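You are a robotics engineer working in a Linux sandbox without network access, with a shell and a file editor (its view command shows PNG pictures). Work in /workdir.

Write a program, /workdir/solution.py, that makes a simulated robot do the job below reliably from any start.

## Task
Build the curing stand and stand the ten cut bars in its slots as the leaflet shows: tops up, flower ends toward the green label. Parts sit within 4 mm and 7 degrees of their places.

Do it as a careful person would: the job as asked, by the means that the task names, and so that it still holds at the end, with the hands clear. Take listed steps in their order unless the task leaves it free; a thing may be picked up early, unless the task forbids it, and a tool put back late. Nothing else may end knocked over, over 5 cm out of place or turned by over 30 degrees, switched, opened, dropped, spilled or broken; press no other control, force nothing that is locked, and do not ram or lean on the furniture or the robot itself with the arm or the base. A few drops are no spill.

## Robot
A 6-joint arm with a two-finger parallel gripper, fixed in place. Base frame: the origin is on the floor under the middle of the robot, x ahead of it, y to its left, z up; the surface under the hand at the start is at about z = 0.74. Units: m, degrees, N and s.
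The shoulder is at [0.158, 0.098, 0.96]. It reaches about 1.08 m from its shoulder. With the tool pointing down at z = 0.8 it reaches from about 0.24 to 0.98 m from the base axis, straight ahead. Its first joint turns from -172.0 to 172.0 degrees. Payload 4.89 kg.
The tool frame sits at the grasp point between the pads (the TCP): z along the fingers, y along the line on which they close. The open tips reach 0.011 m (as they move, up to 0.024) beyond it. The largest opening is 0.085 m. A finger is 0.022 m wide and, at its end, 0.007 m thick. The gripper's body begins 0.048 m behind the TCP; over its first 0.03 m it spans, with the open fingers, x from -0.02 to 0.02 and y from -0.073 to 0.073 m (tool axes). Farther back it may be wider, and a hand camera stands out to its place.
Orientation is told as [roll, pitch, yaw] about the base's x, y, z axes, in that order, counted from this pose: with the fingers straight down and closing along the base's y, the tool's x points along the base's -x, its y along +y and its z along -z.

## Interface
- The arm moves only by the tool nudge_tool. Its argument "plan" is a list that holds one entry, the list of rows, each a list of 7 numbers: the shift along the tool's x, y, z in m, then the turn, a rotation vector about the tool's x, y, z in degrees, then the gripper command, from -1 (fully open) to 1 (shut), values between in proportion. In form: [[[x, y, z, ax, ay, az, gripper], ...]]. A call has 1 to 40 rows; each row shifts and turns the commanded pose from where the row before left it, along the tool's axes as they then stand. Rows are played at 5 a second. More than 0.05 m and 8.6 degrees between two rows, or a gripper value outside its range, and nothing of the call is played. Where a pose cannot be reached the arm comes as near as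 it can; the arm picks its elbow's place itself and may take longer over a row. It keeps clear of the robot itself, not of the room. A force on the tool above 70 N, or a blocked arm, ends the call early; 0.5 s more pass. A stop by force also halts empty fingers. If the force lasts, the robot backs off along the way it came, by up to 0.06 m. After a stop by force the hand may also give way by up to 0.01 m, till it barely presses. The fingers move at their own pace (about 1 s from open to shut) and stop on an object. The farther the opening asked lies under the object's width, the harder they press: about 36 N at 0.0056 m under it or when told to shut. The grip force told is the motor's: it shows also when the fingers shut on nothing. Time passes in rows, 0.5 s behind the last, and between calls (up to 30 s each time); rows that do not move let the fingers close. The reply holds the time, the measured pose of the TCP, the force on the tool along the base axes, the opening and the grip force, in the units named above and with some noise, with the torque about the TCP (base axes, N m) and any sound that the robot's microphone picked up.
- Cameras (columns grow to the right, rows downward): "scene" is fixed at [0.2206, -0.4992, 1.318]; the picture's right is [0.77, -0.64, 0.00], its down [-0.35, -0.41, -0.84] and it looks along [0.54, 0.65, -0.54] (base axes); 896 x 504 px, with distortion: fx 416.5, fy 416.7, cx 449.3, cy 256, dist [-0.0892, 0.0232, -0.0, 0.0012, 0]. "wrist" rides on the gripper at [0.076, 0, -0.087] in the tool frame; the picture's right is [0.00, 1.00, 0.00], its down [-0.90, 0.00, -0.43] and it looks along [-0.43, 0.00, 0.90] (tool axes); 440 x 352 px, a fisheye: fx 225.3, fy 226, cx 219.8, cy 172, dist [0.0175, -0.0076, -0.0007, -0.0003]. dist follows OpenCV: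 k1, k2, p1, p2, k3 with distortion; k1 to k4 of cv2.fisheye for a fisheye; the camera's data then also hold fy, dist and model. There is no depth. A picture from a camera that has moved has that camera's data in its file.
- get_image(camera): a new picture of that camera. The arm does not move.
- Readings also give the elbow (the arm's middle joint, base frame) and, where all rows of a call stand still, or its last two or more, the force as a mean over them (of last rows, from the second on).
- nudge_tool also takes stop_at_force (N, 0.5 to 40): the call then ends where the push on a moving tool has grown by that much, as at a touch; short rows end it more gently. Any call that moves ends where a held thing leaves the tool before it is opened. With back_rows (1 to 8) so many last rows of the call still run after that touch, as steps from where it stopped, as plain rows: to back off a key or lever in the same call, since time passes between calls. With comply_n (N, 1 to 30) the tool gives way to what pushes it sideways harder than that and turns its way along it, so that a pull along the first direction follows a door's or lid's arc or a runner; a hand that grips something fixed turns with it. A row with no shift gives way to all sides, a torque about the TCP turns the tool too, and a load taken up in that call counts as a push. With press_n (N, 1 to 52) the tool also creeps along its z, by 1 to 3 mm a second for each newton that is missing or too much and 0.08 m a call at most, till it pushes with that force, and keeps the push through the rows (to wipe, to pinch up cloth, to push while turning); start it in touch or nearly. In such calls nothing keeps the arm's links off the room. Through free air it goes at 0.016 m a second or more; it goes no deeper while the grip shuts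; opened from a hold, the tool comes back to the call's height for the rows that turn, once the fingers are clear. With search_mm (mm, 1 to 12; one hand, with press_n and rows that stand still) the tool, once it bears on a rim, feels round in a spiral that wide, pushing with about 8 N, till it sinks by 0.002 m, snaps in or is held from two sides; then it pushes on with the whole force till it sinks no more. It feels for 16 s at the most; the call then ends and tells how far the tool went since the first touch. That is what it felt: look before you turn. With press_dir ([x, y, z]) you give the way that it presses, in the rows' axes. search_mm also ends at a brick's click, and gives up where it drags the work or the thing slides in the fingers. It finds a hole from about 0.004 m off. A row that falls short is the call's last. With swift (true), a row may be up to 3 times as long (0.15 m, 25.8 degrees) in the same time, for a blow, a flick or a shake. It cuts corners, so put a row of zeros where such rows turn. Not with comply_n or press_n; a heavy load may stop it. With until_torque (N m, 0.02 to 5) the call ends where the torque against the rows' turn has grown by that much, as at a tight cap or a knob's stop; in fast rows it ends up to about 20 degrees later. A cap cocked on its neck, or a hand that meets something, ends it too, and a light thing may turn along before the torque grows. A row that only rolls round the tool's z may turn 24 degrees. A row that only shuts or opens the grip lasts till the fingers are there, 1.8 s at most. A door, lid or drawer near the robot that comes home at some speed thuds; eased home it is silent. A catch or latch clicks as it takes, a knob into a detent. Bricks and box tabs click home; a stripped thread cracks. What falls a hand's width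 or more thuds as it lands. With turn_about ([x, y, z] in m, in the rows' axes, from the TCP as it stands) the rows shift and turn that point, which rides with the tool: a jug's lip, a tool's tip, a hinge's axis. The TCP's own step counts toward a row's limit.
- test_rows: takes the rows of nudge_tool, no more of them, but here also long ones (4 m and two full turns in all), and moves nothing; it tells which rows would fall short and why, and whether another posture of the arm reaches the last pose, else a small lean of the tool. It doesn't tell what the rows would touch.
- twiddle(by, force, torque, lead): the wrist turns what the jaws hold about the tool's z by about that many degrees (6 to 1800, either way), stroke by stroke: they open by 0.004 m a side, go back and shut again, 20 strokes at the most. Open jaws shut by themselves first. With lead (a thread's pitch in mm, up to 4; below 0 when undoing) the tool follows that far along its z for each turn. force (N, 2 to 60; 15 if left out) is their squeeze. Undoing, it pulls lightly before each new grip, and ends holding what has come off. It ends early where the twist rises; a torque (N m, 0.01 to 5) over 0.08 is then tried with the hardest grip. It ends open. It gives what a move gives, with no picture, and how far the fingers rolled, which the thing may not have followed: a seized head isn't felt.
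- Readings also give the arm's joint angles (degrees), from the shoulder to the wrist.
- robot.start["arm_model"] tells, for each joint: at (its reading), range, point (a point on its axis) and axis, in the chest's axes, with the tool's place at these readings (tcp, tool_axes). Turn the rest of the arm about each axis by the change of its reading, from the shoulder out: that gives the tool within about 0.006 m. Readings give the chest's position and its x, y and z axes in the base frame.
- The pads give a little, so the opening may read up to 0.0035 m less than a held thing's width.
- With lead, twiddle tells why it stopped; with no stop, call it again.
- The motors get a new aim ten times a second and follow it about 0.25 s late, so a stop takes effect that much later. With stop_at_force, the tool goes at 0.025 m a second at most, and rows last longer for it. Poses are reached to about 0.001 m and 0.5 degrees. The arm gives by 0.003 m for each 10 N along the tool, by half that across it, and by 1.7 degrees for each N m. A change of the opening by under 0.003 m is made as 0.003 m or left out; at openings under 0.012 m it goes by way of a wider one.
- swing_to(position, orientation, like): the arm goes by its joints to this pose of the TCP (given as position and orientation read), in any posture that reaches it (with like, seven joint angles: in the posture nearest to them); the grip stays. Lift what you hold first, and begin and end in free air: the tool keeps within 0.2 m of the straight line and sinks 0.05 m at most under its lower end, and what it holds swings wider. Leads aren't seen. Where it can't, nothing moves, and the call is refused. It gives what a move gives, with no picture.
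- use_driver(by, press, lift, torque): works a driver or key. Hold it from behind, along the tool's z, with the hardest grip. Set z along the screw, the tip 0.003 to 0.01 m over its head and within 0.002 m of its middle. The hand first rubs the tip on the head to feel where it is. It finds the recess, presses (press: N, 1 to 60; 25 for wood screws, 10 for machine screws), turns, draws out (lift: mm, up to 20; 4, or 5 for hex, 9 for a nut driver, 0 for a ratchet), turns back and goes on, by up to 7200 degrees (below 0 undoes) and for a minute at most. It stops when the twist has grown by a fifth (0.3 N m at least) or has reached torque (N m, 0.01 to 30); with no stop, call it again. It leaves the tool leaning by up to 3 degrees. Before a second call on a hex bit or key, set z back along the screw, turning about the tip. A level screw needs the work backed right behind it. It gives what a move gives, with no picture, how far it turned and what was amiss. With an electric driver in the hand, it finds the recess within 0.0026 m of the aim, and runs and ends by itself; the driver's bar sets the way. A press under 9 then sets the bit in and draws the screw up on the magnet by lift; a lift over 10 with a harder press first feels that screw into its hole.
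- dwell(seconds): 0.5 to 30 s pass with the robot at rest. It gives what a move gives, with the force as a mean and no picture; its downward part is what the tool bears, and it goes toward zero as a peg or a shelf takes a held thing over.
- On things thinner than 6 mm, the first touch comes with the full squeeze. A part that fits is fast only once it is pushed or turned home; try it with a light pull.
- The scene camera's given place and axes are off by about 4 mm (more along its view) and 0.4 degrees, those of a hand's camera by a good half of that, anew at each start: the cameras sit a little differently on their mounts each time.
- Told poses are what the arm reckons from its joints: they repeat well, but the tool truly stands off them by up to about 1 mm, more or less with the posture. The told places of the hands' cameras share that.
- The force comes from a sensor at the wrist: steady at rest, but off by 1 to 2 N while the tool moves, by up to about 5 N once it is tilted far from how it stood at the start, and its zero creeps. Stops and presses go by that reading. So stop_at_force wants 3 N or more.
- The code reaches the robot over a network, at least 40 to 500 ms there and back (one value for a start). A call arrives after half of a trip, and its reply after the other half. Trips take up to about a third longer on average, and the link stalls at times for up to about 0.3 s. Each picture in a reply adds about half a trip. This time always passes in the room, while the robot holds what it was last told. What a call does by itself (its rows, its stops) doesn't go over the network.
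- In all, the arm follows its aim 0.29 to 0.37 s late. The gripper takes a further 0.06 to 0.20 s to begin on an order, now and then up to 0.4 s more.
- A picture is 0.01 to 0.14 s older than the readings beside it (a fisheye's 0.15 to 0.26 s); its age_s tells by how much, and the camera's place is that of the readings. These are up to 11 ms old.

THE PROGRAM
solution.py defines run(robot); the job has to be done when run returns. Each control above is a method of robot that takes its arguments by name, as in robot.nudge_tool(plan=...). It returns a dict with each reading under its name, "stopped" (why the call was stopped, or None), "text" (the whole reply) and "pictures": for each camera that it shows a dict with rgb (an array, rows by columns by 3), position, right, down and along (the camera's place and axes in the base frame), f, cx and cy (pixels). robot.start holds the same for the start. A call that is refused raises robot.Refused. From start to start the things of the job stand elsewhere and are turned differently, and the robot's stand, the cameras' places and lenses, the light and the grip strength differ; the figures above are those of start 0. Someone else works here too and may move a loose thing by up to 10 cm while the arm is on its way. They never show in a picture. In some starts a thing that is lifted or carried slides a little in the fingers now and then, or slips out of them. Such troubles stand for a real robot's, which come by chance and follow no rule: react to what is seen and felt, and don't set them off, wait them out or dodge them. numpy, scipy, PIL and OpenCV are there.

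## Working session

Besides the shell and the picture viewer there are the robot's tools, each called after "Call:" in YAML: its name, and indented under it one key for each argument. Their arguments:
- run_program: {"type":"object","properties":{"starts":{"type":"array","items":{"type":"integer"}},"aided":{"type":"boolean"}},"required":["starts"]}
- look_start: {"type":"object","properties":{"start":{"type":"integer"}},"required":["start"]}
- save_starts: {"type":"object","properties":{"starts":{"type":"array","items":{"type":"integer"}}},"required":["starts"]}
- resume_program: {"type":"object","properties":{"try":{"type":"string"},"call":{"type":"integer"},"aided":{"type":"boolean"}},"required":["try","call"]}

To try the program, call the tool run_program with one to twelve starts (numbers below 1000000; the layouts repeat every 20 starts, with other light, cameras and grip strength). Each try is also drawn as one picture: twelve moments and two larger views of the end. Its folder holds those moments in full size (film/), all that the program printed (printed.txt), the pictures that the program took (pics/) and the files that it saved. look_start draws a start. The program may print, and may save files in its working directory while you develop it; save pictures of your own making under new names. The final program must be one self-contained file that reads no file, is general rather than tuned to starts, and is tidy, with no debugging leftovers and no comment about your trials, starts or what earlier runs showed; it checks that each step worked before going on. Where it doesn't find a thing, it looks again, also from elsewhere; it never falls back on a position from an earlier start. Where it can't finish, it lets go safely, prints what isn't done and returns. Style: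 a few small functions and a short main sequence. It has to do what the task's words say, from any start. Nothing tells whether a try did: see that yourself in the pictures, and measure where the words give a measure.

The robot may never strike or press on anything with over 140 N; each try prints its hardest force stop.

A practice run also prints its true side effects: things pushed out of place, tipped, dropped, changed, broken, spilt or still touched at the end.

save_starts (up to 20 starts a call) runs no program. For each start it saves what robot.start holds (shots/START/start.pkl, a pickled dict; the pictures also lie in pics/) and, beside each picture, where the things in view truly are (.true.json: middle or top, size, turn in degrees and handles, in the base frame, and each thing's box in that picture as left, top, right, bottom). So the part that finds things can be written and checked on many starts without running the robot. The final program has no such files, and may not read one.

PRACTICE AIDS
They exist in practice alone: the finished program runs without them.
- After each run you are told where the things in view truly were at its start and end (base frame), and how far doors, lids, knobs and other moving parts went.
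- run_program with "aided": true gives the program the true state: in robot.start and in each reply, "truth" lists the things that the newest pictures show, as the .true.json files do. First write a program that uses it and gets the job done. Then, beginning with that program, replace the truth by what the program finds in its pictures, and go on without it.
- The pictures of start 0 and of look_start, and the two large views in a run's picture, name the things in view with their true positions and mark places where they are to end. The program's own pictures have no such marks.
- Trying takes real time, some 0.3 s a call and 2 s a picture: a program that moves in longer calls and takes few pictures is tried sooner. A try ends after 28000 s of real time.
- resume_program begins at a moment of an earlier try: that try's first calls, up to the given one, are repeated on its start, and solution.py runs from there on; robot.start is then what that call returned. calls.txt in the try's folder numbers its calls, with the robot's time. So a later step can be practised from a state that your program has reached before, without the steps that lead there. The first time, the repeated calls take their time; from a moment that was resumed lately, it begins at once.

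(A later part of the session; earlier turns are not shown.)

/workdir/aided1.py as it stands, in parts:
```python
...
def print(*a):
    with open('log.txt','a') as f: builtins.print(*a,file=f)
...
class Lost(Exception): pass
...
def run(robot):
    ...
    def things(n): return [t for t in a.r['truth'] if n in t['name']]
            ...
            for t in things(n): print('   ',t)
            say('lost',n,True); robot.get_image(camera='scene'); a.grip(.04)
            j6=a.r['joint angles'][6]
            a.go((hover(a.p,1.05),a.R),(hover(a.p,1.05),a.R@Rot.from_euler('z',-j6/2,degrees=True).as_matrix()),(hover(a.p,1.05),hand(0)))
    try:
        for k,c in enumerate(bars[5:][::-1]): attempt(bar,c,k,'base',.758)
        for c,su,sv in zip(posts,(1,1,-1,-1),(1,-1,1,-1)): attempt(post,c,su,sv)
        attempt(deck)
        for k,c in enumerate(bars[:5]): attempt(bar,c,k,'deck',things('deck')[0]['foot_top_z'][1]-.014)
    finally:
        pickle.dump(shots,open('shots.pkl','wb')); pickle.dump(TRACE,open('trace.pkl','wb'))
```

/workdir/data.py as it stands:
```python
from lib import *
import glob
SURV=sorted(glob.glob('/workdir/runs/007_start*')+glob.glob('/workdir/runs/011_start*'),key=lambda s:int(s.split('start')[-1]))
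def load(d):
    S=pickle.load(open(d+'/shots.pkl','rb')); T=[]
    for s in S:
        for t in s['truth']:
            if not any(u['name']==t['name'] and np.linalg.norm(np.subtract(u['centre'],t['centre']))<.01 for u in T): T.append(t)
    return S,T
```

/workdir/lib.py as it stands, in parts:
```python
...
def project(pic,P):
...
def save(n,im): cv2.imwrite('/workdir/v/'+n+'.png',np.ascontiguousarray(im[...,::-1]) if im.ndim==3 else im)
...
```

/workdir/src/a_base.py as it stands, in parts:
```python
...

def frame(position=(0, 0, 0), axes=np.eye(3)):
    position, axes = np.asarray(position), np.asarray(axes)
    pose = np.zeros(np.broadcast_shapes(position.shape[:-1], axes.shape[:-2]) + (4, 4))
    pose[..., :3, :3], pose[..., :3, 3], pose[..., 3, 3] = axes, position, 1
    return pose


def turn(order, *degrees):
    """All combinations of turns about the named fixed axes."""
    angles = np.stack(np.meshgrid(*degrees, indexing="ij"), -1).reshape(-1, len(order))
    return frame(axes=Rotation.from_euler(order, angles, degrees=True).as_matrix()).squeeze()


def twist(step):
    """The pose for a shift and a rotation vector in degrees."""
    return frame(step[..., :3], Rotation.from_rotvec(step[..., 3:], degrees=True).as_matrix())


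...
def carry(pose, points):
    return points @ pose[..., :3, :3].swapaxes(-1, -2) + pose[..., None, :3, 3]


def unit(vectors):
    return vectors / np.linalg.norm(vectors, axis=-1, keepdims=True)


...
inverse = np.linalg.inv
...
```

View /workdir/v/a.png

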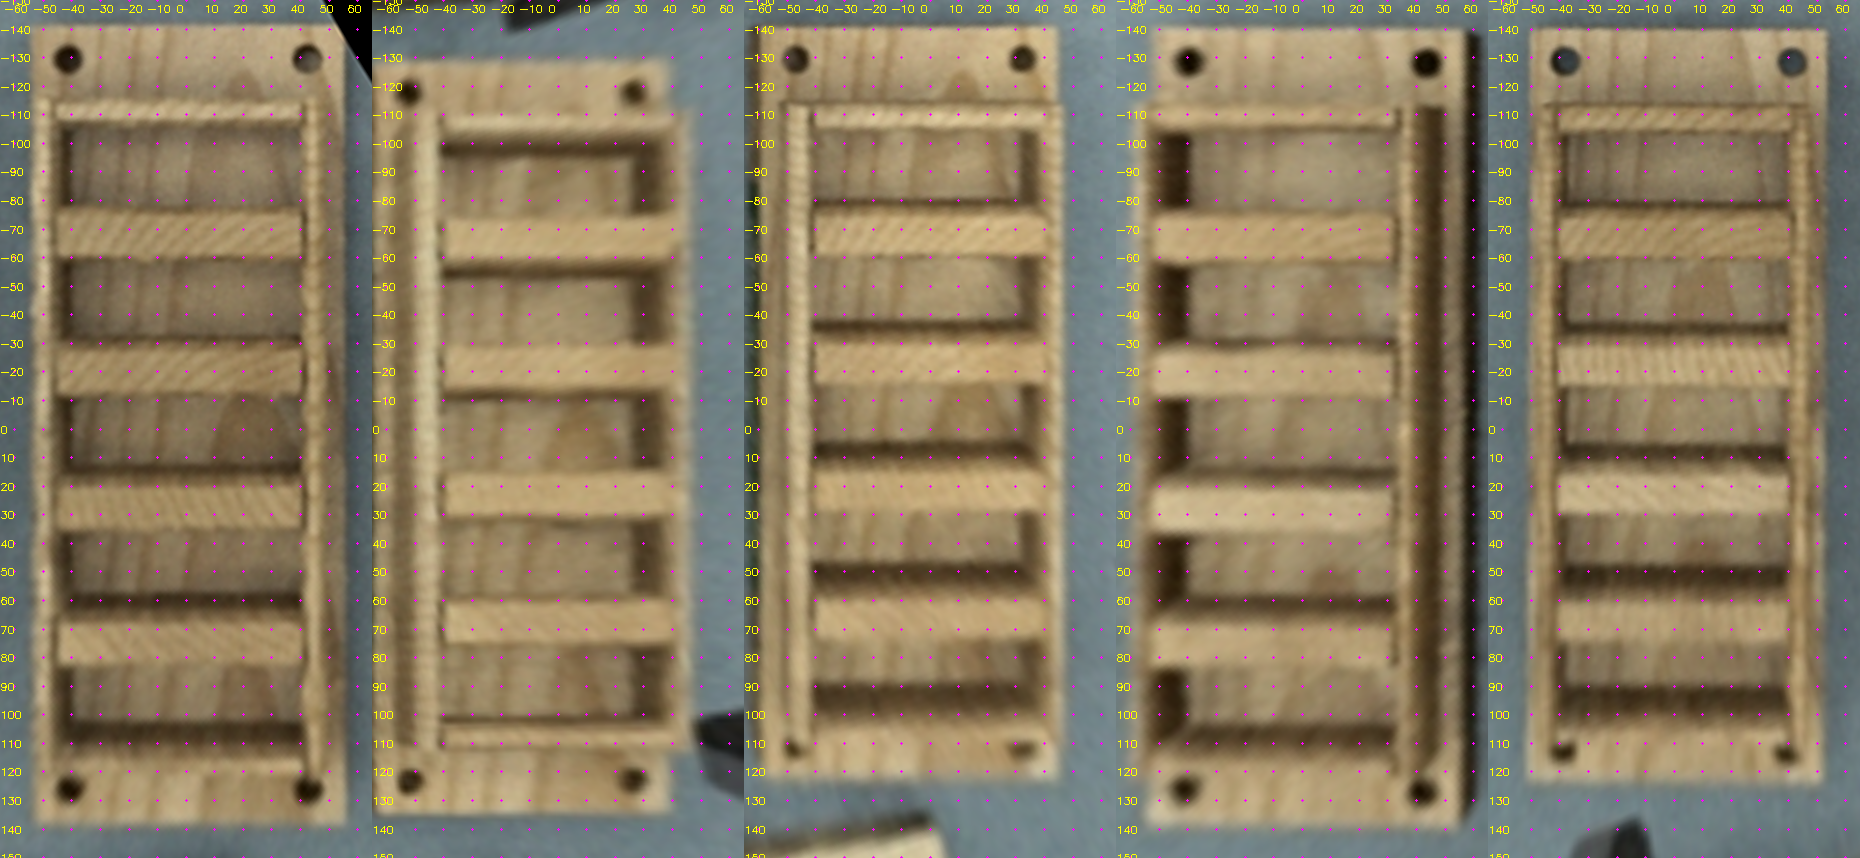

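```bash
cd /workdir && cat > src/b_models.py <<'E'


# ---------------------------------------------------------------- shapes

MAT, WOOD, CREAM, GREEN, DARK, RED, WHITE, LIGHTER, DARKER = range(9)
X, Y, Z = np.eye(3)
HOLES = np.array([(x, y, 0) for x in (0.042, -0.042) for y in (-0.128, 0.128)])
SLOTS = 0.045 * np.arange(-2, 3)[:, None] * Y


def box(x, y, z):
    """Lower and upper corner; a single number is a half width."""
    return np.array([v if np.ndim(v) else (-v, v) for v in (x, y, z)]).T


def patch(corner, u, v, colour, pitch):
    """Skin samples of a parallelogram, as rows of position, normal times area, and colour."""
    s, t = np.meshgrid(*[(np.arange(n) + 0.5) / n for n in np.ceil(np.linalg.norm([u, v], axis=1) / pitch)])
    points = corner + s.reshape(-1, 1) * u + t.reshape(-1, 1) * v
    return np.c_[points, np.tile([*np.cross(u, v) / len(points), colour], (len(points), 1))]


def bar_skin(pitch=0.002):
    """The flower end points to -x and the ragged green top to +z."""
    def levels(x):
        table = [[0, 0, 0, 0, 0, 0, 0], [31, 29, 28, 25, 21.5, 18, 10.5],
                 [36, 40, 42.5, 44, 45.5, 48, 51], [65, 66, 68, 74.5, 72, 65.5, 63]]
        return [np.interp(x * 1000, [-39, -26, -13, -6, 2, 16, 39], row) / 1000 - 0.038 for row in table]

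    skin, wide = [], 0.025 * Y
    for x in np.arange(-0.039, 0.038, pitch):
        low, high, z = levels(x)[3], levels(x + pitch)[3], levels(x + pitch / 2)
        skin.append(patch((x, -0.0125, low), (pitch, 0, high - low), wide, GREEN, pitch))
        for a, b, colour in zip(z, z[1:], (DARK, CREAM, GREEN)):
            skin.append(patch((x, -0.0125, a), pitch * X, (b - a) * Z, colour, pitch))
            skin.append(patch((x, 0.0125, a), (b - a) * Z, pitch * X, colour, pitch))
    for sign in (-1, 1):
        z = levels(0.039 * sign)
        for a, b, colour in zip(z, z[1:], (DARK, CREAM, GREEN)):
            skin.append(patch((0.039 * sign, -0.0125 * sign, a), wide * sign, (b - a) * Z, colour, pitch))
    return np.concatenate(skin)


def post_skin(pitch=0.0015, sides=32):
    outline = [(0, -0.064), (0.003, -0.064), (0.0047, -0.06), (0.0047, -0.05), (0.008, -0.05)]
    outline += [(r, -z) for r, z in outline[::-1]]
    strip = []
    for (r, z), (r2, z2) in zip(outline, outline[1:]):
        width = np.pi * (r + r2) / sides
        strip.append(patch((r, -width / 2, z), width * Y, (r2 - r, 0, z2 - z), RED, 0.0016))
    strip = np.concatenate(strip)
    return np.concatenate([np.c_[carry(side, strip[:, :3]), carry(side, strip[:, 3:6]), strip[:, 6]]
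                           for side in turn("z", np.arange(sides) * 360 / sides)])


def tip_reach(opening):
    """How far the finger tips stand beyond the TCP."""
    return np.sqrt(0.057 ** 2 - (opening / 2 - 0.006) ** 2) - 0.033


def hand_boxes(opening):
    y, tip = opening / 2, tip_reach(opening)
    finger = np.array([box(0.011, (y, y + 0.007), (tip - 0.038, tip)),
                       box(0.007, (y + 0.007, y + 0.013), (tip - 0.038, tip - 0.006)),
                       box(0.014, (y, y + 0.02), (tip - 0.056, tip - 0.038)),
                       box(0.011, (y + 0.02, y + 0.035), (tip - 0.056, tip - 0.042)),
                       box(0.018, (y / 2, y / 2 + 0.052), (tip - 0.075, tip - 0.056))])
    body = [box(0.02, 0.02, (-0.06, -0.046)), box(0.021, y / 3 + 0.061, (-0.08, -0.055)),
            box(0.038, 0.045, (-0.11, -0.08)), box(0.038, 0.038, (-0.2, -0.11)),
            box((0.038, 0.097), 0.022, (-0.115, -0.075)), box((-0.058, -0.038), 0.022, (-0.115, -0.08))]
    return np.concatenate([finger, np.sort(finger * (1, -1, 1), axis=1), body])
E
cat > /tmp/m.py <<'E'
import sys; sys.path.insert(0,'/workdir')
exec(open('src/a_base.py').read()+open('src/b_models.py').read())
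from data import *
def hit(o,d,T,b):
    Ti=inverse(T); o=carry(Ti,o[None])[0]; d=d@Ti[:3,:3].T
    t=(b[:,None,:]-o)/(d+1e-12); n=t.min(0).max(1); f=t.max(0).min(1)
    return np.where((n<f)&(n>0),n,9)
bs=bar_skin(); ps=post_skin(); print(len(bs),len(ps))
out=[]
for d in SURV:
    S,T=load(d); things=[]
    for t in T:
        P=frame(t['centre'])@turn('z',t['yaw']+90)
        if 'soap' in t['name']: things.append((P@turn('y',-90),box(.039,.0125,(-.038,.027)),bs))
        elif 'post' in t['name']: things.append((P,box(.008,.008,.064),ps))
        else: things.append((P,box(.055,.14,.013),patch((-.055,-.14,.005),.11*X,.28*Y,WOOD,.002)))
    posts=[t[0] for t in things if t[2] is ps]; posts.sort(key=lambda p:p[1,3])
    for a,b in (posts[:2],posts[2:]):
        P=frame((a[:3,3]+b[:3,3])/2,a[:3,:3])@frame((-.075,0,-.075)); things.append((P,box(.11,.13,(0,.009)),patch((-.11,-.13,.009),.22*X,.26*Y,WOOD,.002)))
    B=[t for t in T if 'base' in t['name']][0]
    things.append((frame((*B['centre'][:2],.74)),box(.01,.01,.001),patch((-.22,-.5,0),.29*X,1.*Y,MAT,.002)))
    for k,s in enumerate(S):
        pic=s['pic']; lab=np.full((352,440),255,np.uint8); o=pic['position']; al=[]
        for i,(P,b,sk) in enumerate(things):
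            p=carry(P,sk[:,:3]); n=sk[:,3:6]@P[:3,:3].T; m=((o-p)*n).sum(1)>0; al.append(np.c_[project(pic,p[m]),np.linalg.norm(p[m]-o,axis=1),sk[m,6]])
        al=np.concatenate(al); al=np.concatenate([al+[a,b,0,0] for a in (-.8,0,.8) for b in (-.8,0,.8)]); al=al[np.argsort(-al[:,2])]; u=np.round(al[:,:2]).astype(int); m=(u>=0).all(1)&(u<[440,352]).all(1)
        lab[u[m,1],u[m,0]]=al[m,3]; lab[198:]=255
        yy,xx=np.mgrid[:352,:440]; lab[np.hypot(xx-220,yy-172)>232]=255
        out.append((int(d.split('start')[-1]),k,pic['rgb'],lab))
pickle.dump(out,open('/tmp/lab.pkl','wb'))
pal=np.zeros((256,3),np.uint8); pal[:7]=[(0,0,255),(255,160,0),(255,255,150),(0,255,0),(90,0,90),(255,0,0),(255,255,255)]
save('a',np.vstack([np.hstack([out[i][2] for i in (53,54,62,57)]),np.hstack([pal[out[i][3]]//3+out[i][2]//3*2 for i in (53,54,62,57)])]))
E
time python3 /tmp/m.py; python3 -c "import matplotlib, sklearn"
```

```text
4644 2976
real	0m44.753s
user	1m4.745s
sys	0m2.102s
Traceback (most recent call last):
  File "<string>", line 1, in <module>
    import matplotlib, sklearn
ModuleNotFoundError: No module named 'matplotlib'
```

View /workdir/v/a.png

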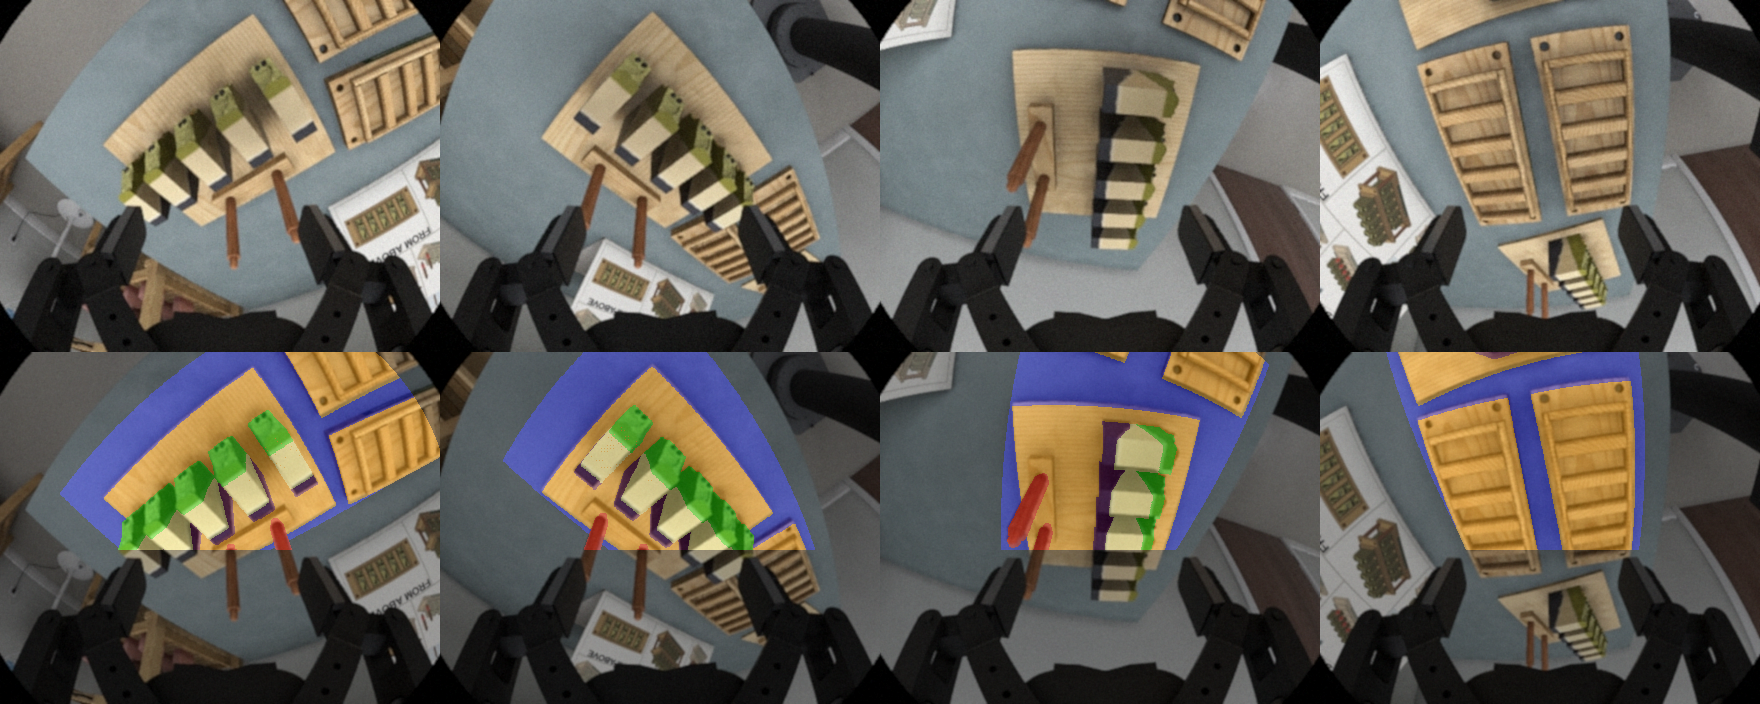

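```bash
cd /workdir && python3 - <<'E'
s=open('src/b_models.py').read()
s=s.replace("    skin, wide = [], 0.025 * Y\n","    wide = 0.025 * Y\n    skin = [patch((-0.039, -0.0125, -0.038), wide, 0.078 * X, DARK, pitch)]\n")
open('src/b_models.py','w').write(s)
E
cp /tmp/m.py mklab.py; OMP_NUM_THREADS=1 python3 mklab.py; cat > /tmp/m.py <<'E'
import sys; sys.path.insert(0,'/workdir')
from lib import *
L=pickle.load(open('/tmp/lab.pkl','rb')); rng=np.random.default_rng(0)
pal=np.array([(0,0,255),(255,160,0),(255,255,200),(0,255,0),(200,0,200),(255,0,0)])
np.set_printoptions(suppress=True,linewidth=200,precision=2)
ims=[]
def feat(rgb):
    l=np.log(cv2.GaussianBlur(rgb.astype(np.float32),(0,0),.7)+6)
    return np.stack([l[...,0]-l[...,1],l[...,1]-l[...,2],l[...,1]],-1)
for st in sorted({l[0] for l in L}):
    F=[];C=[]
    for s,k,rgb,lab in L:
        if s!=st or k<4: continue
        f=feat(rgb); f[...,2]-=np.percentile(f[:198,...,2],75)
        for c in range(6):
            m=cv2.erode((lab==c).astype(np.uint8),np.ones((9,9)))>0; F.append(f[m]); C.append(np.full(m.sum(),c))
    F=np.concatenate(F);C=np.concatenate(C); wb=np.median(F[C==0],0); F[:,:2]-=wb[:2]
    print(st,wb[:2],*[np.median(F[C==c],0) for c in range(6)])
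    if st in (2,5,14,15,30,41,49,64):
        im=np.zeros((400,880,3),np.uint8)
        idx=rng.permutation(np.concatenate([rng.choice(np.where(C==c)[0],4000) for c in range(6)])); f=F[idx]
        im[np.clip((340-f[:,1]*240).astype(int),0,399),np.clip((60+f[:,0]*380).astype(int),0,439)]=pal[C[idx]]
        im[np.clip((80-f[:,2]*120).astype(int),0,399),440+np.clip((np.degrees(np.arctan2(f[:,1],f[:,0]-.12))*3+100).astype(int),0,439)]=pal[C[idx]]
        cv2.putText(im,str(st),(5,20),0,.6,(255,255,255),1); ims.append(im)
save('a',np.vstack([np.hstack(ims[i:i+2]) for i in range(0,8,2)]))
E
python3 /tmp/m.py
```

```text
5151 2976
0 [-0.07  0.03] [ 0.    0.   -0.15] [ 0.24  0.29 -0.01] [0.17 0.23 0.21] [ 0.12  0.58 -0.25] [ 0.19  0.19 -1.22] [ 0.47  0.4  -0.82]
2 [-0.04  0.01] [ 0.    0.   -0.14] [ 0.14  0.27 -0.03] [0.05 0.1  0.01] [ 0.11  0.53 -0.22] [ 0.19  0.16 -1.14] [ 0.46  0.37 -0.79]
4 [-0.07  0.03] [ 0.    0.   -0.16] [ 0.24  0.29 -0.04] [0.17 0.23 0.16] [ 0.12  0.55 -0.23] [ 0.18  0.16 -1.14] [ 0.46  0.37 -0.66]
5 [-0.08 -0.02] [ 0.    0.   -0.17] [ 0.25  0.29 -0.03] [0.18 0.23 0.15] [ 0.13  0.57 -0.29] [ 0.19  0.17 -1.24] [ 0.47  0.4  -0.79]
7 [-0.13 -0.03] [ 0.    0.   -0.16] [ 0.25  0.29 -0.06] [0.17 0.23 0.18] [ 0.12  0.53 -0.27] [ 0.19  0.17 -1.22] [ 0.47  0.39 -0.81]
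11 [-0.07  0.04] [ 0.    0.   -0.15] [ 0.23  0.29 -0.02] [0.16 0.23 0.17] [ 0.12  0.5  -0.31] [ 0.19  0.18 -1.2 ] [ 0.46  0.4  -0.75]
14 [-0.04  0.03] [ 0.    0.   -0.17] [ 0.25  0.29 -0.04] [0.17 0.23 0.19] [ 0.12  0.53 -0.26] [ 0.2   0.19 -1.23] [ 0.47  0.39 -0.79]
15 [-0.04  0.05] [ 0.    0.   -0.15] [ 0.23  0.28 -0.04] [0.14 0.22 0.21] [ 0.12  0.57 -0.29] [ 0.19  0.18 -1.17] [ 0.47  0.39 -0.78]
30 [-0.05  0.02] [ 0.    0.   -0.17] [ 0.25  0.3  -0.05] [0.18 0.24 0.16] [ 0.12  0.54 -0.28] [ 0.2   0.18 -1.23] [ 0.47  0.4  -0.75]
41 [-0.03  0.1 ] [ 0.    0.   -0.18] [ 0.24  0.29 -0.04] [0.17 0.22 0.21] [ 0.12  0.56 -0.25] [ 0.2   0.2  -1.17] [ 0.48  0.41 -0.79]
49 [-0.02  0.03] [ 0.    0.   -0.18] [ 0.25  0.29 -0.04] [0.17 0.23 0.2 ] [ 0.12  0.6  -0.25] [ 0.2   0.18 -1.22] [ 0.48  0.4  -0.81]
58 [-0.13 -0.01] [ 0.    0.   -0.18] [ 0.25  0.29 -0.04] [0.17 0.23 0.2 ] [ 0.12  0.57 -0.26] [ 0.18  0.17 -1.21] [ 0.47  0.39 -0.79]
64 [-0.06  0.03] [ 0.    0.   -0.16] [ 0.25  0.3  -0.04] [0.18 0.24 0.2 ] [ 0.13  0.6  -0.25] [ 0.2   0.2  -1.18] [ 0.49  0.41 -0.76]
```

View /workdir/v/a.png

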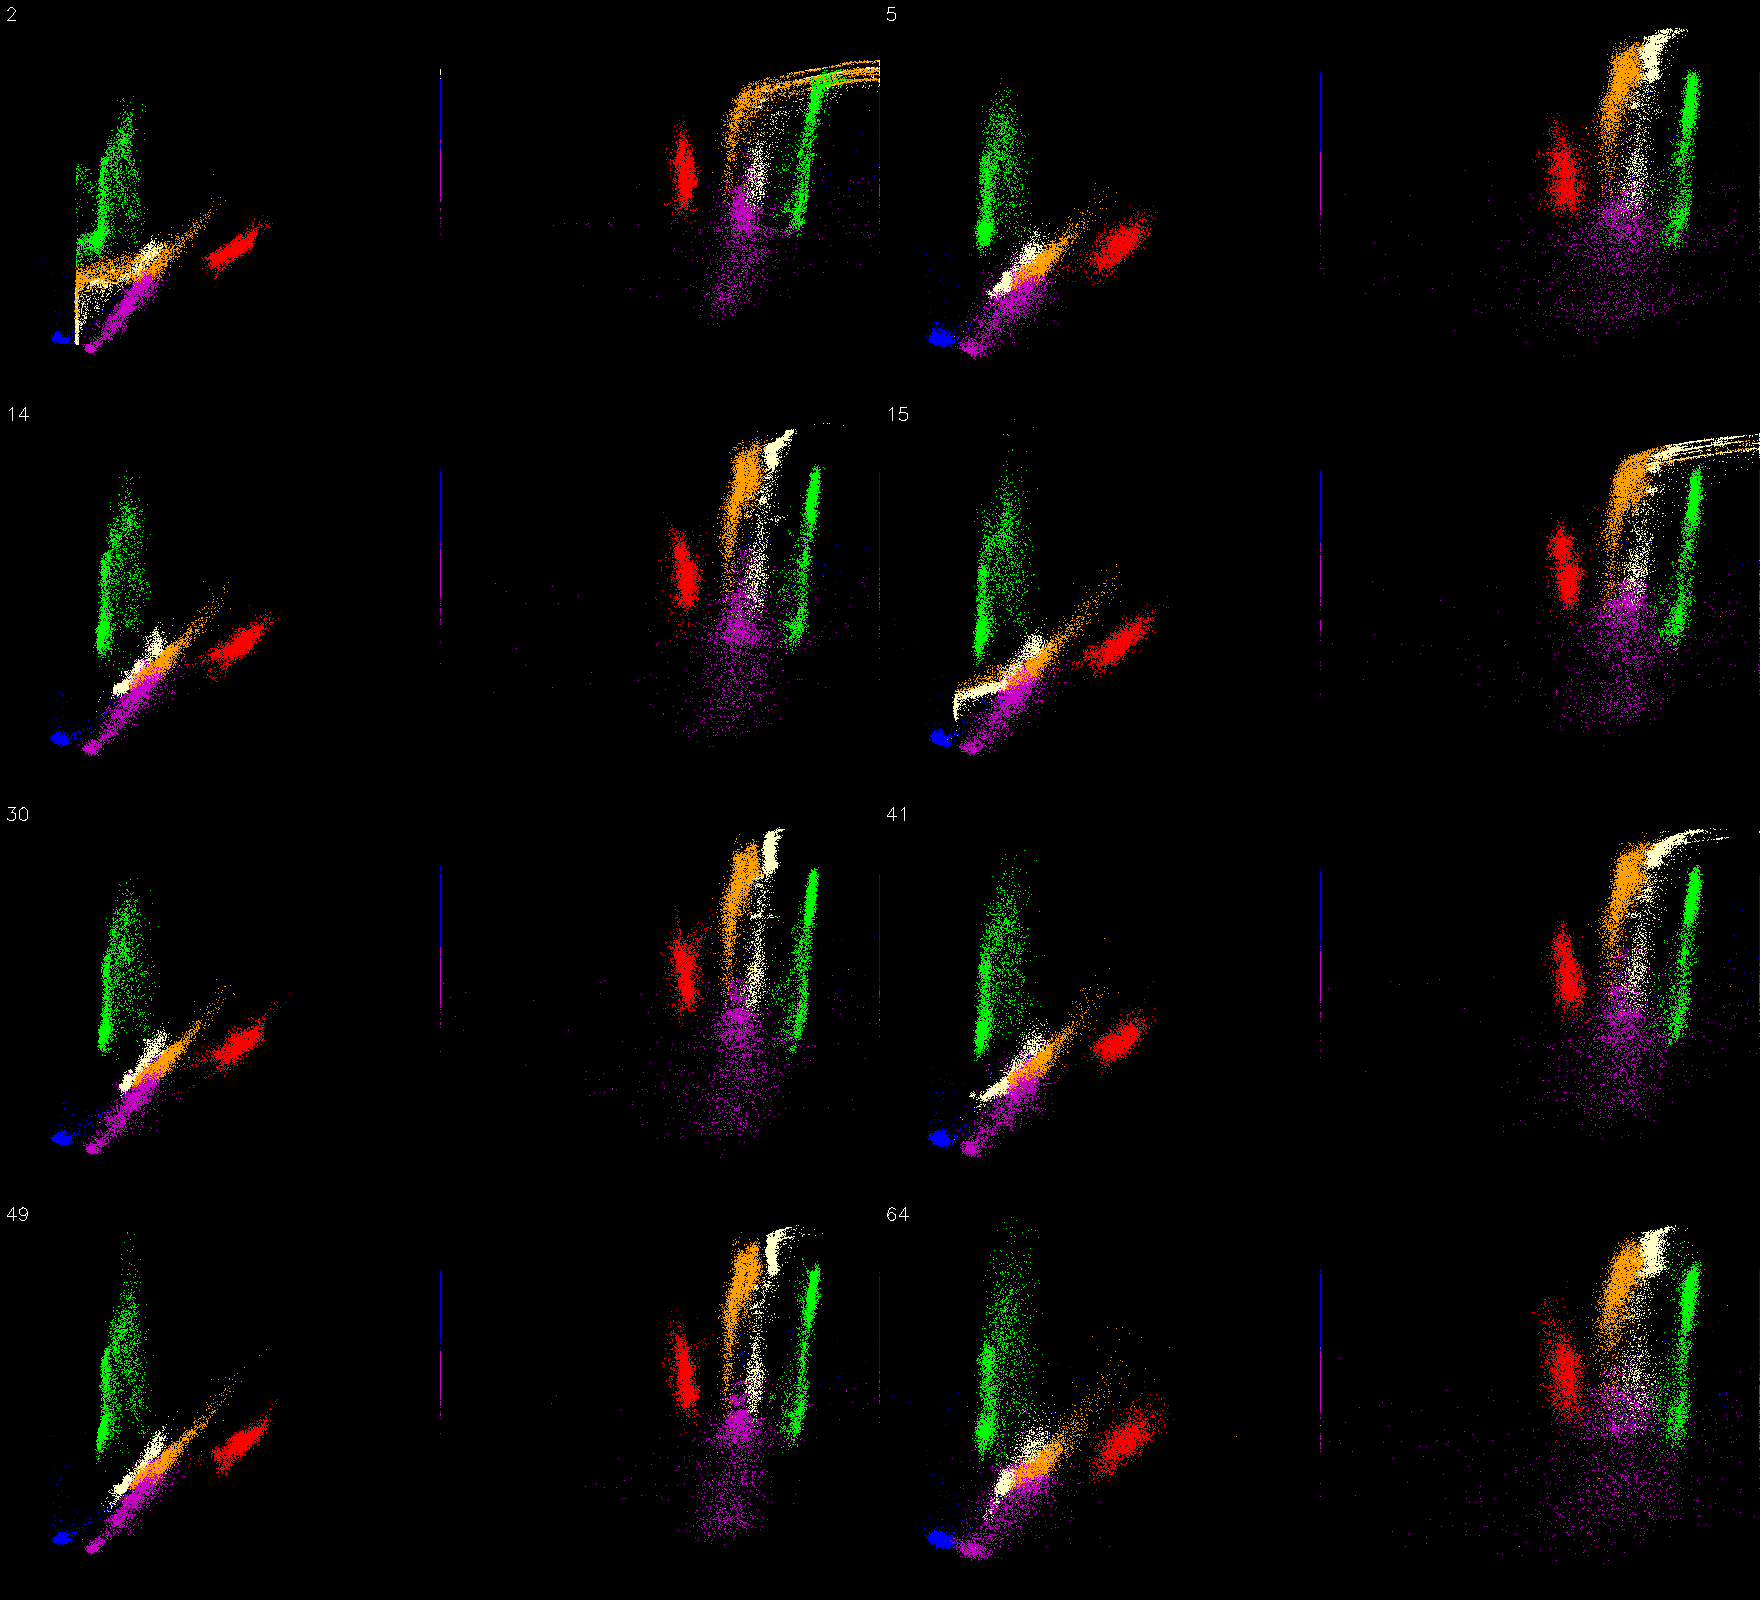

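```bash
cd /workdir && cat > /tmp/cal.py <<'E'
import sys; sys.path.insert(0,'/workdir')
exec(open('src/a_base.py').read()+open('src/b_models.py').read())
from data import SURV,load,pickle,save
from scipy.optimize import least_squares
from scipy.ndimage import map_coordinates
np.set_printoptions(suppress=True,linewidth=200,precision=2)
def plate_edges(h):
    rows=[]
    for s in (-1,1):
        rows+=[(x,.14*s,h,0,s,0,0) for x in np.linspace(-.05,.05,16)]
        rows+=[(.055*s,y,h,s,0,0,1) for y in np.linspace(-.136,.136,45)]
        rows+=[(x,y+.0075*s,h+.014,0,s,0,2) for x in np.linspace(-.025,.025,4) for y in SLOTS[1:,1]-.0225]
    rows+=[(*(c+h*Z+.005*d),*d,3) for c in HOLES for d in turn('z',np.arange(0,360,30))[:,:3,0]]
    return np.array(rows)
def proj(pic,d):
    k=pic['dist'];r=np.hypot(d[...,0],d[...,1])+1e-12; th=np.arctan2(r,d[...,2]); t2=th*th
    s=th*(1+t2*(k[0]+t2*(k[1]+t2*(k[2]+t2*k[3]))))/r
    return d[...,:2]*s[...,None]*[pic['f'],pic['fy']]+[pic['cx'],pic['cy']]
def hit(o,P,T,bs):
    Ti=inverse(T); o=carry(Ti,o[None])[0]; d=carry(Ti,P)-o; out=np.zeros(len(P),bool)
    for b in bs:
        t=(b[:,None,:]-o)/(d+1e-12); n=t.min(0).max(1); f=t.max(0).min(1); out|=(n<f)&(n>0)&(n<.99)
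    return out
res={}
for d in SURV:
    S,T=load(d); rng=np.random.default_rng(0)
    tr=[frame((*t['centre'][:2],.74))@turn('z',t['yaw']+90) for n in ('base','deck') for t in T if n in t['name']]
    P=[t@twist(rng.normal(size=6)*[.001,.001,0,0,0,.5]) for t in tr]; H=(.018,.012); E=[plate_edges(h) for h in H]; M=np.eye(4)
    for s in S:
        p=s['pic']; s['C']=frame(p['position'],np.array([p['right'],p['down'],p['along']]).T); s['I']=cv2.GaussianBlur(p['rgb'][...,0].astype(np.float32),(0,0),.7)
    for reach in (6,3,2):
        obs=[]
        for s in S:
            for i in (0,1):
                A=inverse(s['C']@M)@P[i]; e=E[i]; uv=proj(s['pic'],carry(A,e[:,:3])); t=unit(proj(s['pic'],carry(A,e[:,:3]+1e-4*np.cross(Z,e[:,3:6])))-uv); n=t[:,::-1]*[-1,1]
                ss=np.arange(-reach-1,reach+1.01,.1); L=uv[:,None]+ss[:,None]*n[:,None]
                I=cv2.remap(s['I'],L.astype(np.float32),None,cv2.INTER_CUBIC); dr=I[:,:-20]-I[:,20:]; b=dr.argmax(1); o=(s['C']@M)[:3,3]; W=carry(P[i],e[:,:3])
                ok=(dr.max(1)>.08*I.max(1))&(b>0)&(b<dr.shape[1]-1)&(np.abs(uv-[220,176])<[212,168]).all(1)&(np.hypot(*(uv-[220,172]).T)<228)
                ok&=~hit(o,W,P[i],[box(.05,.114,(0,H[i]+.0135))])&~hit(o,W,s['pose'],hand_boxes(.085)[:-2]+np.array([[-.004],[.004]]))&(unit(o-W)[:,2]>.5)
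                obs.append((s,i,e[ok],(uv+n*ss[b+10,None])[ok],n[ok]))
        def un(x): return M@twist(x[:6]*[.001,.001,.001,1,1,1]),[p@twist(np.array([a*.001,b*.001,0,0,0,c])) for p,(a,b,c) in zip(P,x[6:12].reshape(2,3))]
        def r(x):
            m,p=un(x)
            return np.concatenate([((proj(s['pic'],carry(inverse(s['C']@m)@p[i],e[:,:3]))-uv)*n).sum(1)+x[12+e[:,6].astype(int)] for s,i,e,uv,n in obs])
        sol=least_squares(r,np.zeros(16),loss='cauchy',f_scale=reach/5); M,P=un(sol.x)
    ty=np.concatenate([o[2][:,6] for o in obs])
    print(d.split('start')[-1],len(ty),M[:3,3]*1000,Rotation.from_matrix(M[:3,:3]).as_rotvec(degrees=True),'mad',np.array([np.median(np.abs(sol.fun[ty==k])) for k in range(4)]),'bloom',sol.x[12:],*[np.r_[(p-t)[:2,3]*1000,np.degrees((inverse(t)@p)[1,0])] for p,t in zip(P,tr)])
    res[d]=(M,P)
pickle.dump(res,open('cal.pkl','wb'))
E
export OMP_NUM_THREADS=1; time python3 /tmp/cal.py
```

```text
0 2592 [ 0.79  0.47 -3.27] [-0.34  0.07  0.03] mad [0.14 0.2  0.33 0.25] bloom [ 0.08 -0.01 -0.17 -1.35] [-1.39  0.44 -0.3 ] [-1.49 -0.28  0.08]
2 2240 [ 0.16  1.18 -0.34] [ 0.02  0.18 -0.09] mad [0.19 0.22 0.45 0.38] bloom [ 0.48  0.26  0.63 -0.67] [ 0.04 -1.28  0.15] [-0.48 -1.46 -0.52]
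4 2492 [-1.26  3.12  1.72] [-0.22 -0.01  0.13] mad [0.18 0.24 0.32 0.2 ] bloom [ 0.19  0.05 -0.01  1.38] [ 1.1  -0.08  0.33] [ 1.97 -0.74  0.23]
5 2452 [-1.25  1.43  3.55] [-0.    0.25  0.11] mad [0.19 0.2  0.31 0.72] bloom [ 0.1   0.01 -0.11  0.13] [ 0.65 -1.76  0.15] [-0.17 -1.8   0.29]
7 2555 [-2.49 -0.2  -1.  ] [-0.2   0.28  0.01] mad [0.14 0.2  0.31 0.57] bloom [ 0.07 -0.01 -0.17  0.53] [ 1.02 -0.39  0.06] [0.57 0.33 0.47]
11 2548 [ 1.45 -0.84 -3.36] [-0.05  0.29  0.2 ] mad [0.23 0.24 0.36 0.7 ] bloom [ 0.14 -0.06 -0.15 -0.44] [ 1.15 -0.8   0.13] [ 0.51 -0.98 -0.34]
14 2557 [-2.22  0.77 -2.12] [-0.14  0.23 -0.02] mad [0.14 0.17 0.32 1.19] bloom [ 0.13  0.05 -0.1   0.54] [ 0.63 -0.98  0.31] [ 0.73 -0.81 -0.17]
15 2502 [1.2  0.76 0.38] [-0.13  0.1   0.05] mad [0.15 0.17 0.34 0.2 ] bloom [ 0.04 -0.05 -0.14 -1.61] [-0.21  1.06  0.25] [-0.12  1.45 -0.44]
30 2521 [ 0.86 -1.53  5.28] [-0.29 -0.11 -0.01] mad [0.15 0.21 0.32 0.55] bloom [ 0.2   0.11 -0.08  0.62] [0.94 1.15 0.12] [0.26 1.1  0.2 ]
41 2617 [-0.7   0.65 -1.65] [-0.32  0.   -0.13] mad [0.16 0.2  0.35 1.76] bloom [ 0.17  0.02 -0.08  1.49] [-0.27  0.36  0.08] [ 0.34  0.55 -0.41]
49 2531 [-0.1   0.46  2.56] [-0.37  0.22  0.  ] mad [0.14 0.18 0.27 0.4 ] bloom [ 0.03 -0.02 -0.23 -1.17] [-1.12  1.25  0.51] [-1.18  0.64  0.11]
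58 2660 [-0.02  1.45  2.05] [-0.22  0.12 -0.04] mad [0.13 0.2  0.3   nan] bloom [ 0.02 -0.02 -0.19  0.  ] [-0.46  0.44  0.14] [-0.51  0.03  0.13]
64 2527 [-1.23  3.07 -0.56] [ 0.02  0.39 -0.06] mad [0.14 0.19 0.28 1.68] bloom [-0.05 -0.05 -0.21  1.34] [-0.29 -0.99  0.2 ] [-0.38 -0.35  0.12]
numpy/_core/fromnumeric.py:3860: RuntimeWarning: Mean of empty slice.
  return _methods._mean(a, axis=axis, dtype=dtype,
numpy/_core/_methods.py:144: RuntimeWarning: invalid value encountered in scalar divide
  ret = ret.dtype.type(ret / rcount)

real	0m9.254s
user	0m9.125s
sys	0m0.111s
```

```bash
cd /workdir && export OMP_NUM_THREADS=1; sed -i 's/\.005\*d),\*d,3)/.005*d),*-d,3)/' /tmp/cal.py && sed 's/S,T=load(d);/S,T=load(d); S=[s for s in S if s["tag"] in ("wide","M")];/; s/cal.pkl/\/tmp\/cal2.pkl/' /tmp/cal.py > /tmp/cal2.py && python3 /tmp/cal2.py >/dev/null; python3 /tmp/cal.py | head -5; cp /tmp/cal.py cal_proto.py; python3 - <<'E'
import pickle,numpy as np
np.set_printoptions(suppress=True,precision=2)
a=pickle.load(open('cal.pkl','rb'));b=pickle.load(open('/tmp/cal2.pkl','rb'))
for d in a: print(d[-7:],((a[d][0]-b[d][0])@[0,0,.15,1])[:3]*1000,(a[d][1][0]-b[d][1][0])[:2,3]*1000,end=' | ')
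E
```

```text
0 3514 [ 0.82  0.34 -3.17] [-0.35  0.06  0.02] mad [0.13 0.2  0.33 0.17] bloom [ 0.07 -0.01 -0.17  0.06] [-1.4   0.46 -0.29] [-1.46 -0.27  0.07]
2 3114 [ 0.24  1.03 -0.27] [-0.    0.17 -0.1 ] mad [0.19 0.24 0.44 0.2 ] bloom [0.48 0.25 0.63 0.41] [ 0.04 -1.26  0.15] [-0.4  -1.44 -0.52]
4 3356 [-1.33  2.95  1.91] [-0.23  0.    0.13] mad [0.18 0.24 0.33 0.21] bloom [ 0.18  0.05 -0.01  0.22] [ 1.08 -0.09  0.33] [ 2.05 -0.73  0.22]
5 3322 [-1.32  1.21  3.66] [-0.03  0.26  0.11] mad [0.19 0.18 0.32 0.21] bloom [ 0.09  0.03 -0.12  0.18] [ 0.65 -1.7   0.15] [-0.17 -1.76  0.26]
7 3465 [-2.46 -0.36 -0.94] [-0.21  0.28  0.01] mad [0.14 0.2  0.32 0.19] bloom [ 0.07 -0.01 -0.17  0.1 ] [ 1.03 -0.38  0.06] [0.58 0.35 0.46]
_start0 [ 0.16 -0.01  0.05] [ 0.   -0.27] | _start2 [-0.1  -0.07  0.32] [-0.04  0.09] | _start4 [-0.06  0.01 -0.13] [ 0.06 -0.05] | _start5 [-0.02 -0.07  0.39] [-0.05  0.05] | _start7 [0.05 0.08 0.05] [-0.04 -0.05] | start11 [ 0.04  0.17 -0.98] [0.23 0.07] | start14 [0.03 0.01 0.2 ] [-0.01  0.01] | start15 [0.05 0.12 0.09] [-0.    0.03] | start30 [-0.    0.06  0.04] [ 0.02 -0.01] | start41 [-0.01  0.01  0.05] [0.06 0.12] | start49 [0.06 0.05 0.09] [-0.02 -0.44] | start58 [0.07 0.03 0.25] [-0.06 -0.19] | start64 [-0.02 -0.01  0.28] [-0.04 -0.02] | 
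```

```bash
cd /workdir
cat > mklab.py <<'E'
import sys; sys.path.insert(0,'/workdir')
exec(open('src/a_base.py').read()+open('src/b_models.py').read())
from data import SURV,load,pickle,save,project,glob
cal=pickle.load(open('cal.pkl','rb'))
yy,xx=np.mgrid[:352,:440]; u=(xx-219.8)/225.3; v=(yy-172)/226; rd=np.hypot(u,v)+1e-9; th=rd.copy()
for _ in range(8): th=rd/np.polyval([-.0003,-.0007,-.0076,.0175,1],th*th)
RAY=np.stack([u/rd*np.sin(th),v/rd*np.sin(th),np.cos(th)],-1).reshape(-1,3).astype(np.float32)
def hit(C,T,b):
    A=inverse(T)@C; o=A[:3,3]; c=b.mean(0)-o; r=np.linalg.norm(b[1]-b[0])/2; L=np.linalg.norm(c)
    i=np.where(RAY@(A[:3,:3].T@c/L)>(np.sqrt(1-(r/L)**2) if r<L else -1))[0]; d=RAY[i]@A[:3,:3].T
    t=(b[:,None,:]-o)/(d+1e-12); n=t.min(0).max(1); f=t.max(0).min(1); m=(n<f)&(n>0)
    return i[m],n[m],o+n[m,None]*d[m]
xs=[-39,-26,-13,-6,2,16,39]; tab=[[31,29,28,25,21.5,18,10.5],[36,40,42.5,44,45.5,48,51],[65,66,68,74.5,72,65.5,63]]
lev=lambda x,k:np.interp(x*1000,xs,tab[k])/1000-.038
out=[]
for d in SURV:
    S,T=load(d); M,PP=cal[d]; st=int(d.split('start')[-1])
    off=np.mean([p[:3,3]-(*t['centre'][:2],.74) for p,n in zip(PP,('base','deck')) for t in T if n in t['name']],0)
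    posts=sorted([t for t in T if 'post' in t['name']],key=lambda t:t['centre'][1])
    boards=[frame(np.add(a['centre'],b['centre'])/2+off)@turn('z',a['yaw']+90)@frame((-.075,0,-.075)) for a,b in (posts[:2],posts[2:])]
    extra=glob.glob(f'runs/005_start{st}/shots.pkl')
    for k,s in enumerate(S+(pickle.load(open(extra[0],'rb')) if extra else [])):
        pic=s['pic']; C=frame(pic['position'],np.array([pic['right'],pic['down'],pic['along']]).T)@M
        lab=np.full(352*440,255,np.uint8); D=np.full(352*440,9.)
        def put(P,b,c):
            i,n,p=hit(C,P,b); m=n<D[i]; D[i[m]]=n[m]
            lab[i[m]]=c if c>=0 else np.where(p[m,2]<lev(p[m,0],0),DARK,np.where(p[m,2]<lev(p[m,0],1),CREAM,GREEN))
        put(frame(PP[0][:3,3]),box((-.22,.06),.5,(-.01,0)),MAT)
        for P in boards: put(P,box(.11,.13,(0,.009)),WOOD); put(P,box(.013,.06,(0,.025)),WOOD)
        for t in (T if k<16 else s['truth']):
            P=frame(t['centre']+off)@turn('z',t['yaw']+90)
            if t['tilt'] not in (0,1,89,90) or ('post' in t['name'] and t['tilt']>2) or ('soap' in t['name'] and np.ptp(t['foot_top_z'])<.07): put(P,box(.06,.06,.06),255)
            elif 'soap' in t['name']:
                P=P@turn('y',-90*(t['tilt']>45))
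                put(P,box(.039,.0125,(-.038,.025)),-1)
                for x in np.arange(-.039,.038,.003): put(P,box((x,x+.003),.0125,(.024,lev(x+.0015,2))),GREEN)
            elif 'post' in t['name']:
                for a in range(0,180,15): put(P@turn('z',a),box(.008,.001,.05),RED); put(P@turn('z',a),box(.0045,.0006,.0635),RED)
            else: h=t['size'][2]; put(P,box(.055,.14,(-h/2,h/2-.014)),WOOD); put(P,box(.049,.113,(-h/2,h/2-(.001 if k<16 else .006))),WOOD)
        Hd=s['pose'] if k<16 else frame(s['p'],s['R'])
        for b in hand_boxes(min(s['w'],.085))[:-2]: put(Hd,b+[[-.003],[.003]],255)
        lab=lab.reshape(352,440); lab[np.hypot(xx-220,yy-172)>232]=255
        out.append((st,k,pic['rgb'],lab))
pickle.dump(out,open('/tmp/lab.pkl','wb'))
pal=np.zeros((256,3),np.uint8); pal[:7]=[(0,0,255),(255,160,0),(255,255,150),(0,255,0),(90,0,90),(255,0,0),(255,255,255)]
sel=[o for o in out if o[0]==4 and o[1] in (5,16,19,23)]
save('a',np.hstack([pal[o[3]]//3+o[2]//3*2 for o in sel]))
E
cat > train.py <<'E'
import sys; sys.path.insert(0,'/workdir')
from lib import *
from scipy.optimize import minimize
import itertools
L=pickle.load(open('/tmp/lab.pkl','rb')); rng=np.random.default_rng(0)
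np.set_printoptions(suppress=True,linewidth=200,precision=2)
def feat(rgb):
    s=cv2.GaussianBlur(rgb.astype(np.float32),(0,0),.7); r,g,b=np.moveaxis(np.log(s+6),-1,0)
    return np.stack([r-g,g-b,g-np.percentile(g[:200],75),np.clip((s.max(-1)-240)/15,0,1)],-1)
def tint(F):
    F=F[(F[:,2]>-.8)&(F[:,3]==0)]; m=F[:,0]<np.percentile(F[:,0],10)+.025
    return np.median(F[m,:2],0)
def quad(F):
    F=np.c_[np.ones(len(F)),F]; return np.stack([F[:,i]*F[:,j] for i,j in itertools.combinations_with_replacement(range(5),2)],1)
FF=[];CC=[];TT={}
for st in sorted({l[0] for l in L}):
    t=TT[st]=tint(np.concatenate([feat(l[2])[:200].reshape(-1,4) for l in L if l[0]==st and l[1]<4])); wb=[]
    for s,k,rgb,lab in L:
        if s!=st: continue
        f=feat(rgb); f[...,:2]-=t; lab=lab.copy(); wb.append(np.median(f[lab==0,:2],0))
        fs=cv2.blur(f,(5,5))
        if k<16: lab[(lab==255)&(np.hypot(fs[...,0]-.11,fs[...,1]-.05)<.04)&(fs[...,2]>-.2)]=6
        for gain in (1,1.25):
            if gain>1: f=feat(np.clip(rgb*gain,0,255)); f[...,:2]-=t
            for c,p in enumerate((.006,.012,.03,.03,.03,.06,.01)):
                m=(lab==c)&(rng.random(lab.shape)<p*(.3 if gain>1 else 1)*(.3 if k<4 and c<6 else 1)); FF.append(f[m]); CC.append(np.full(m.sum(),c))
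    print(st,t,np.nanmedian(wb,0),np.nanstd(wb,0),end=' | ')
F=quad(np.concatenate(FF));C=np.concatenate(CC); print(np.bincount(C)); Y=np.eye(7)[C]
A=np.linalg.inv(np.linalg.cholesky(F.T@F/len(F)+1e-7*np.eye(15))).T; G=(F@A)
def sm(z): z=np.exp(z-z.max(1,keepdims=True)); return z/z.sum(1,keepdims=True)
def loss(w,eps):
    W=w.reshape(15,7); p=sm(G@W); pc=p[np.arange(len(C)),C]
    return -np.log(pc+eps).mean()+2e-5*(w@w),(G.T@((p-Y)*(pc/(pc+eps))[:,None])/len(C)).ravel()+4e-5*w
w=np.zeros(105)
for eps in (1e-9,.02): w=minimize(loss,w,args=(eps,),jac=True,method='L-BFGS-B',options=dict(maxiter=300)).x
W=np.round(A@w.reshape(15,7),1); p=sm(F@W).argmax(1)
print(np.array([np.bincount(p[C==c],minlength=7)/(C==c).sum() for c in range(7)])); np.save('W.npy',W)
pal=np.array([(0,0,255),(255,160,0),(255,255,150),(0,255,0),(90,0,90),(255,0,0),(255,255,255)])
sel=[l for l in L if (l[0],l[1]) in ((2,6),(2,9),(4,16),(4,19),(4,27),(64,5),(30,1),(5,31))]; ims=[]
for s,k,rgb,lab in sel:
    f=feat(rgb); f[...,:2]-=TT[s]; ims.append(np.vstack([rgb,(sm(quad(f.reshape(-1,4))@W)@pal).reshape(352,440,3).astype(np.uint8)]))
while len(ims)<8: ims.append(ims[0]*0)
save('b',np.vstack([np.hstack(ims[:4]),np.hstack(ims[4:])]))
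E
export OMP_NUM_THREADS=1; time python3 mklab.py; time python3 train.py 2>/dev/null
```

```text
0 [-0.07  0.03] [0. 0.] [0. 0.] | 2 [-0.05  0.01] [ 0. -0.] [0. 0.] | 4 [-0.07  0.03] [0. 0.] [0. 0.] | 5 [-0.09 -0.02] [0. 0.] [0. 0.] | 7 [-0.13 -0.03] [ 0. -0.] [0. 0.] | 11 [-0.07  0.04] [0. 0.] [0. 0.] | 14 [-0.04  0.03] [0.01 0.  ] [0. 0.] | 15 [-0.04  0.05] [0. 0.] [0. 0.] | 30 [-0.06  0.02] [0. 0.] [0. 0.] | 41 [-0.03  0.1 ] [0. 0.] [0. 0.] | 49 [-0.02  0.03] [0. 0.] [0. 0.] | 58 [-0.13 -0.01] [0. 0.] [0. 0.] | 64 [-0.06  0.02] [0.01 0.  ] [0. 0.] | [ 35867 130154  41623  53444  24667  29426  44446]
[[0.95 0.03 0.01 0.   0.01 0.   0.01]
 [0.   0.92 0.06 0.01 0.01 0.   0.  ]
 [0.   0.22 0.7  0.02 0.03 0.   0.03]
 [0.   0.03 0.04 0.92 0.   0.   0.  ]
 [0.01 0.09 0.05 0.01 0.83 0.   0.01]
 [0.   0.07 0.   0.   0.01 0.92 0.01]
 [0.   0.01 0.01 0.   0.   0.   0.98]]
real	2m47.099s
user	2m42.572s
sys	0m2.633s

real	0m36.782s
user	0m33.879s
sys	0m2.698s
```

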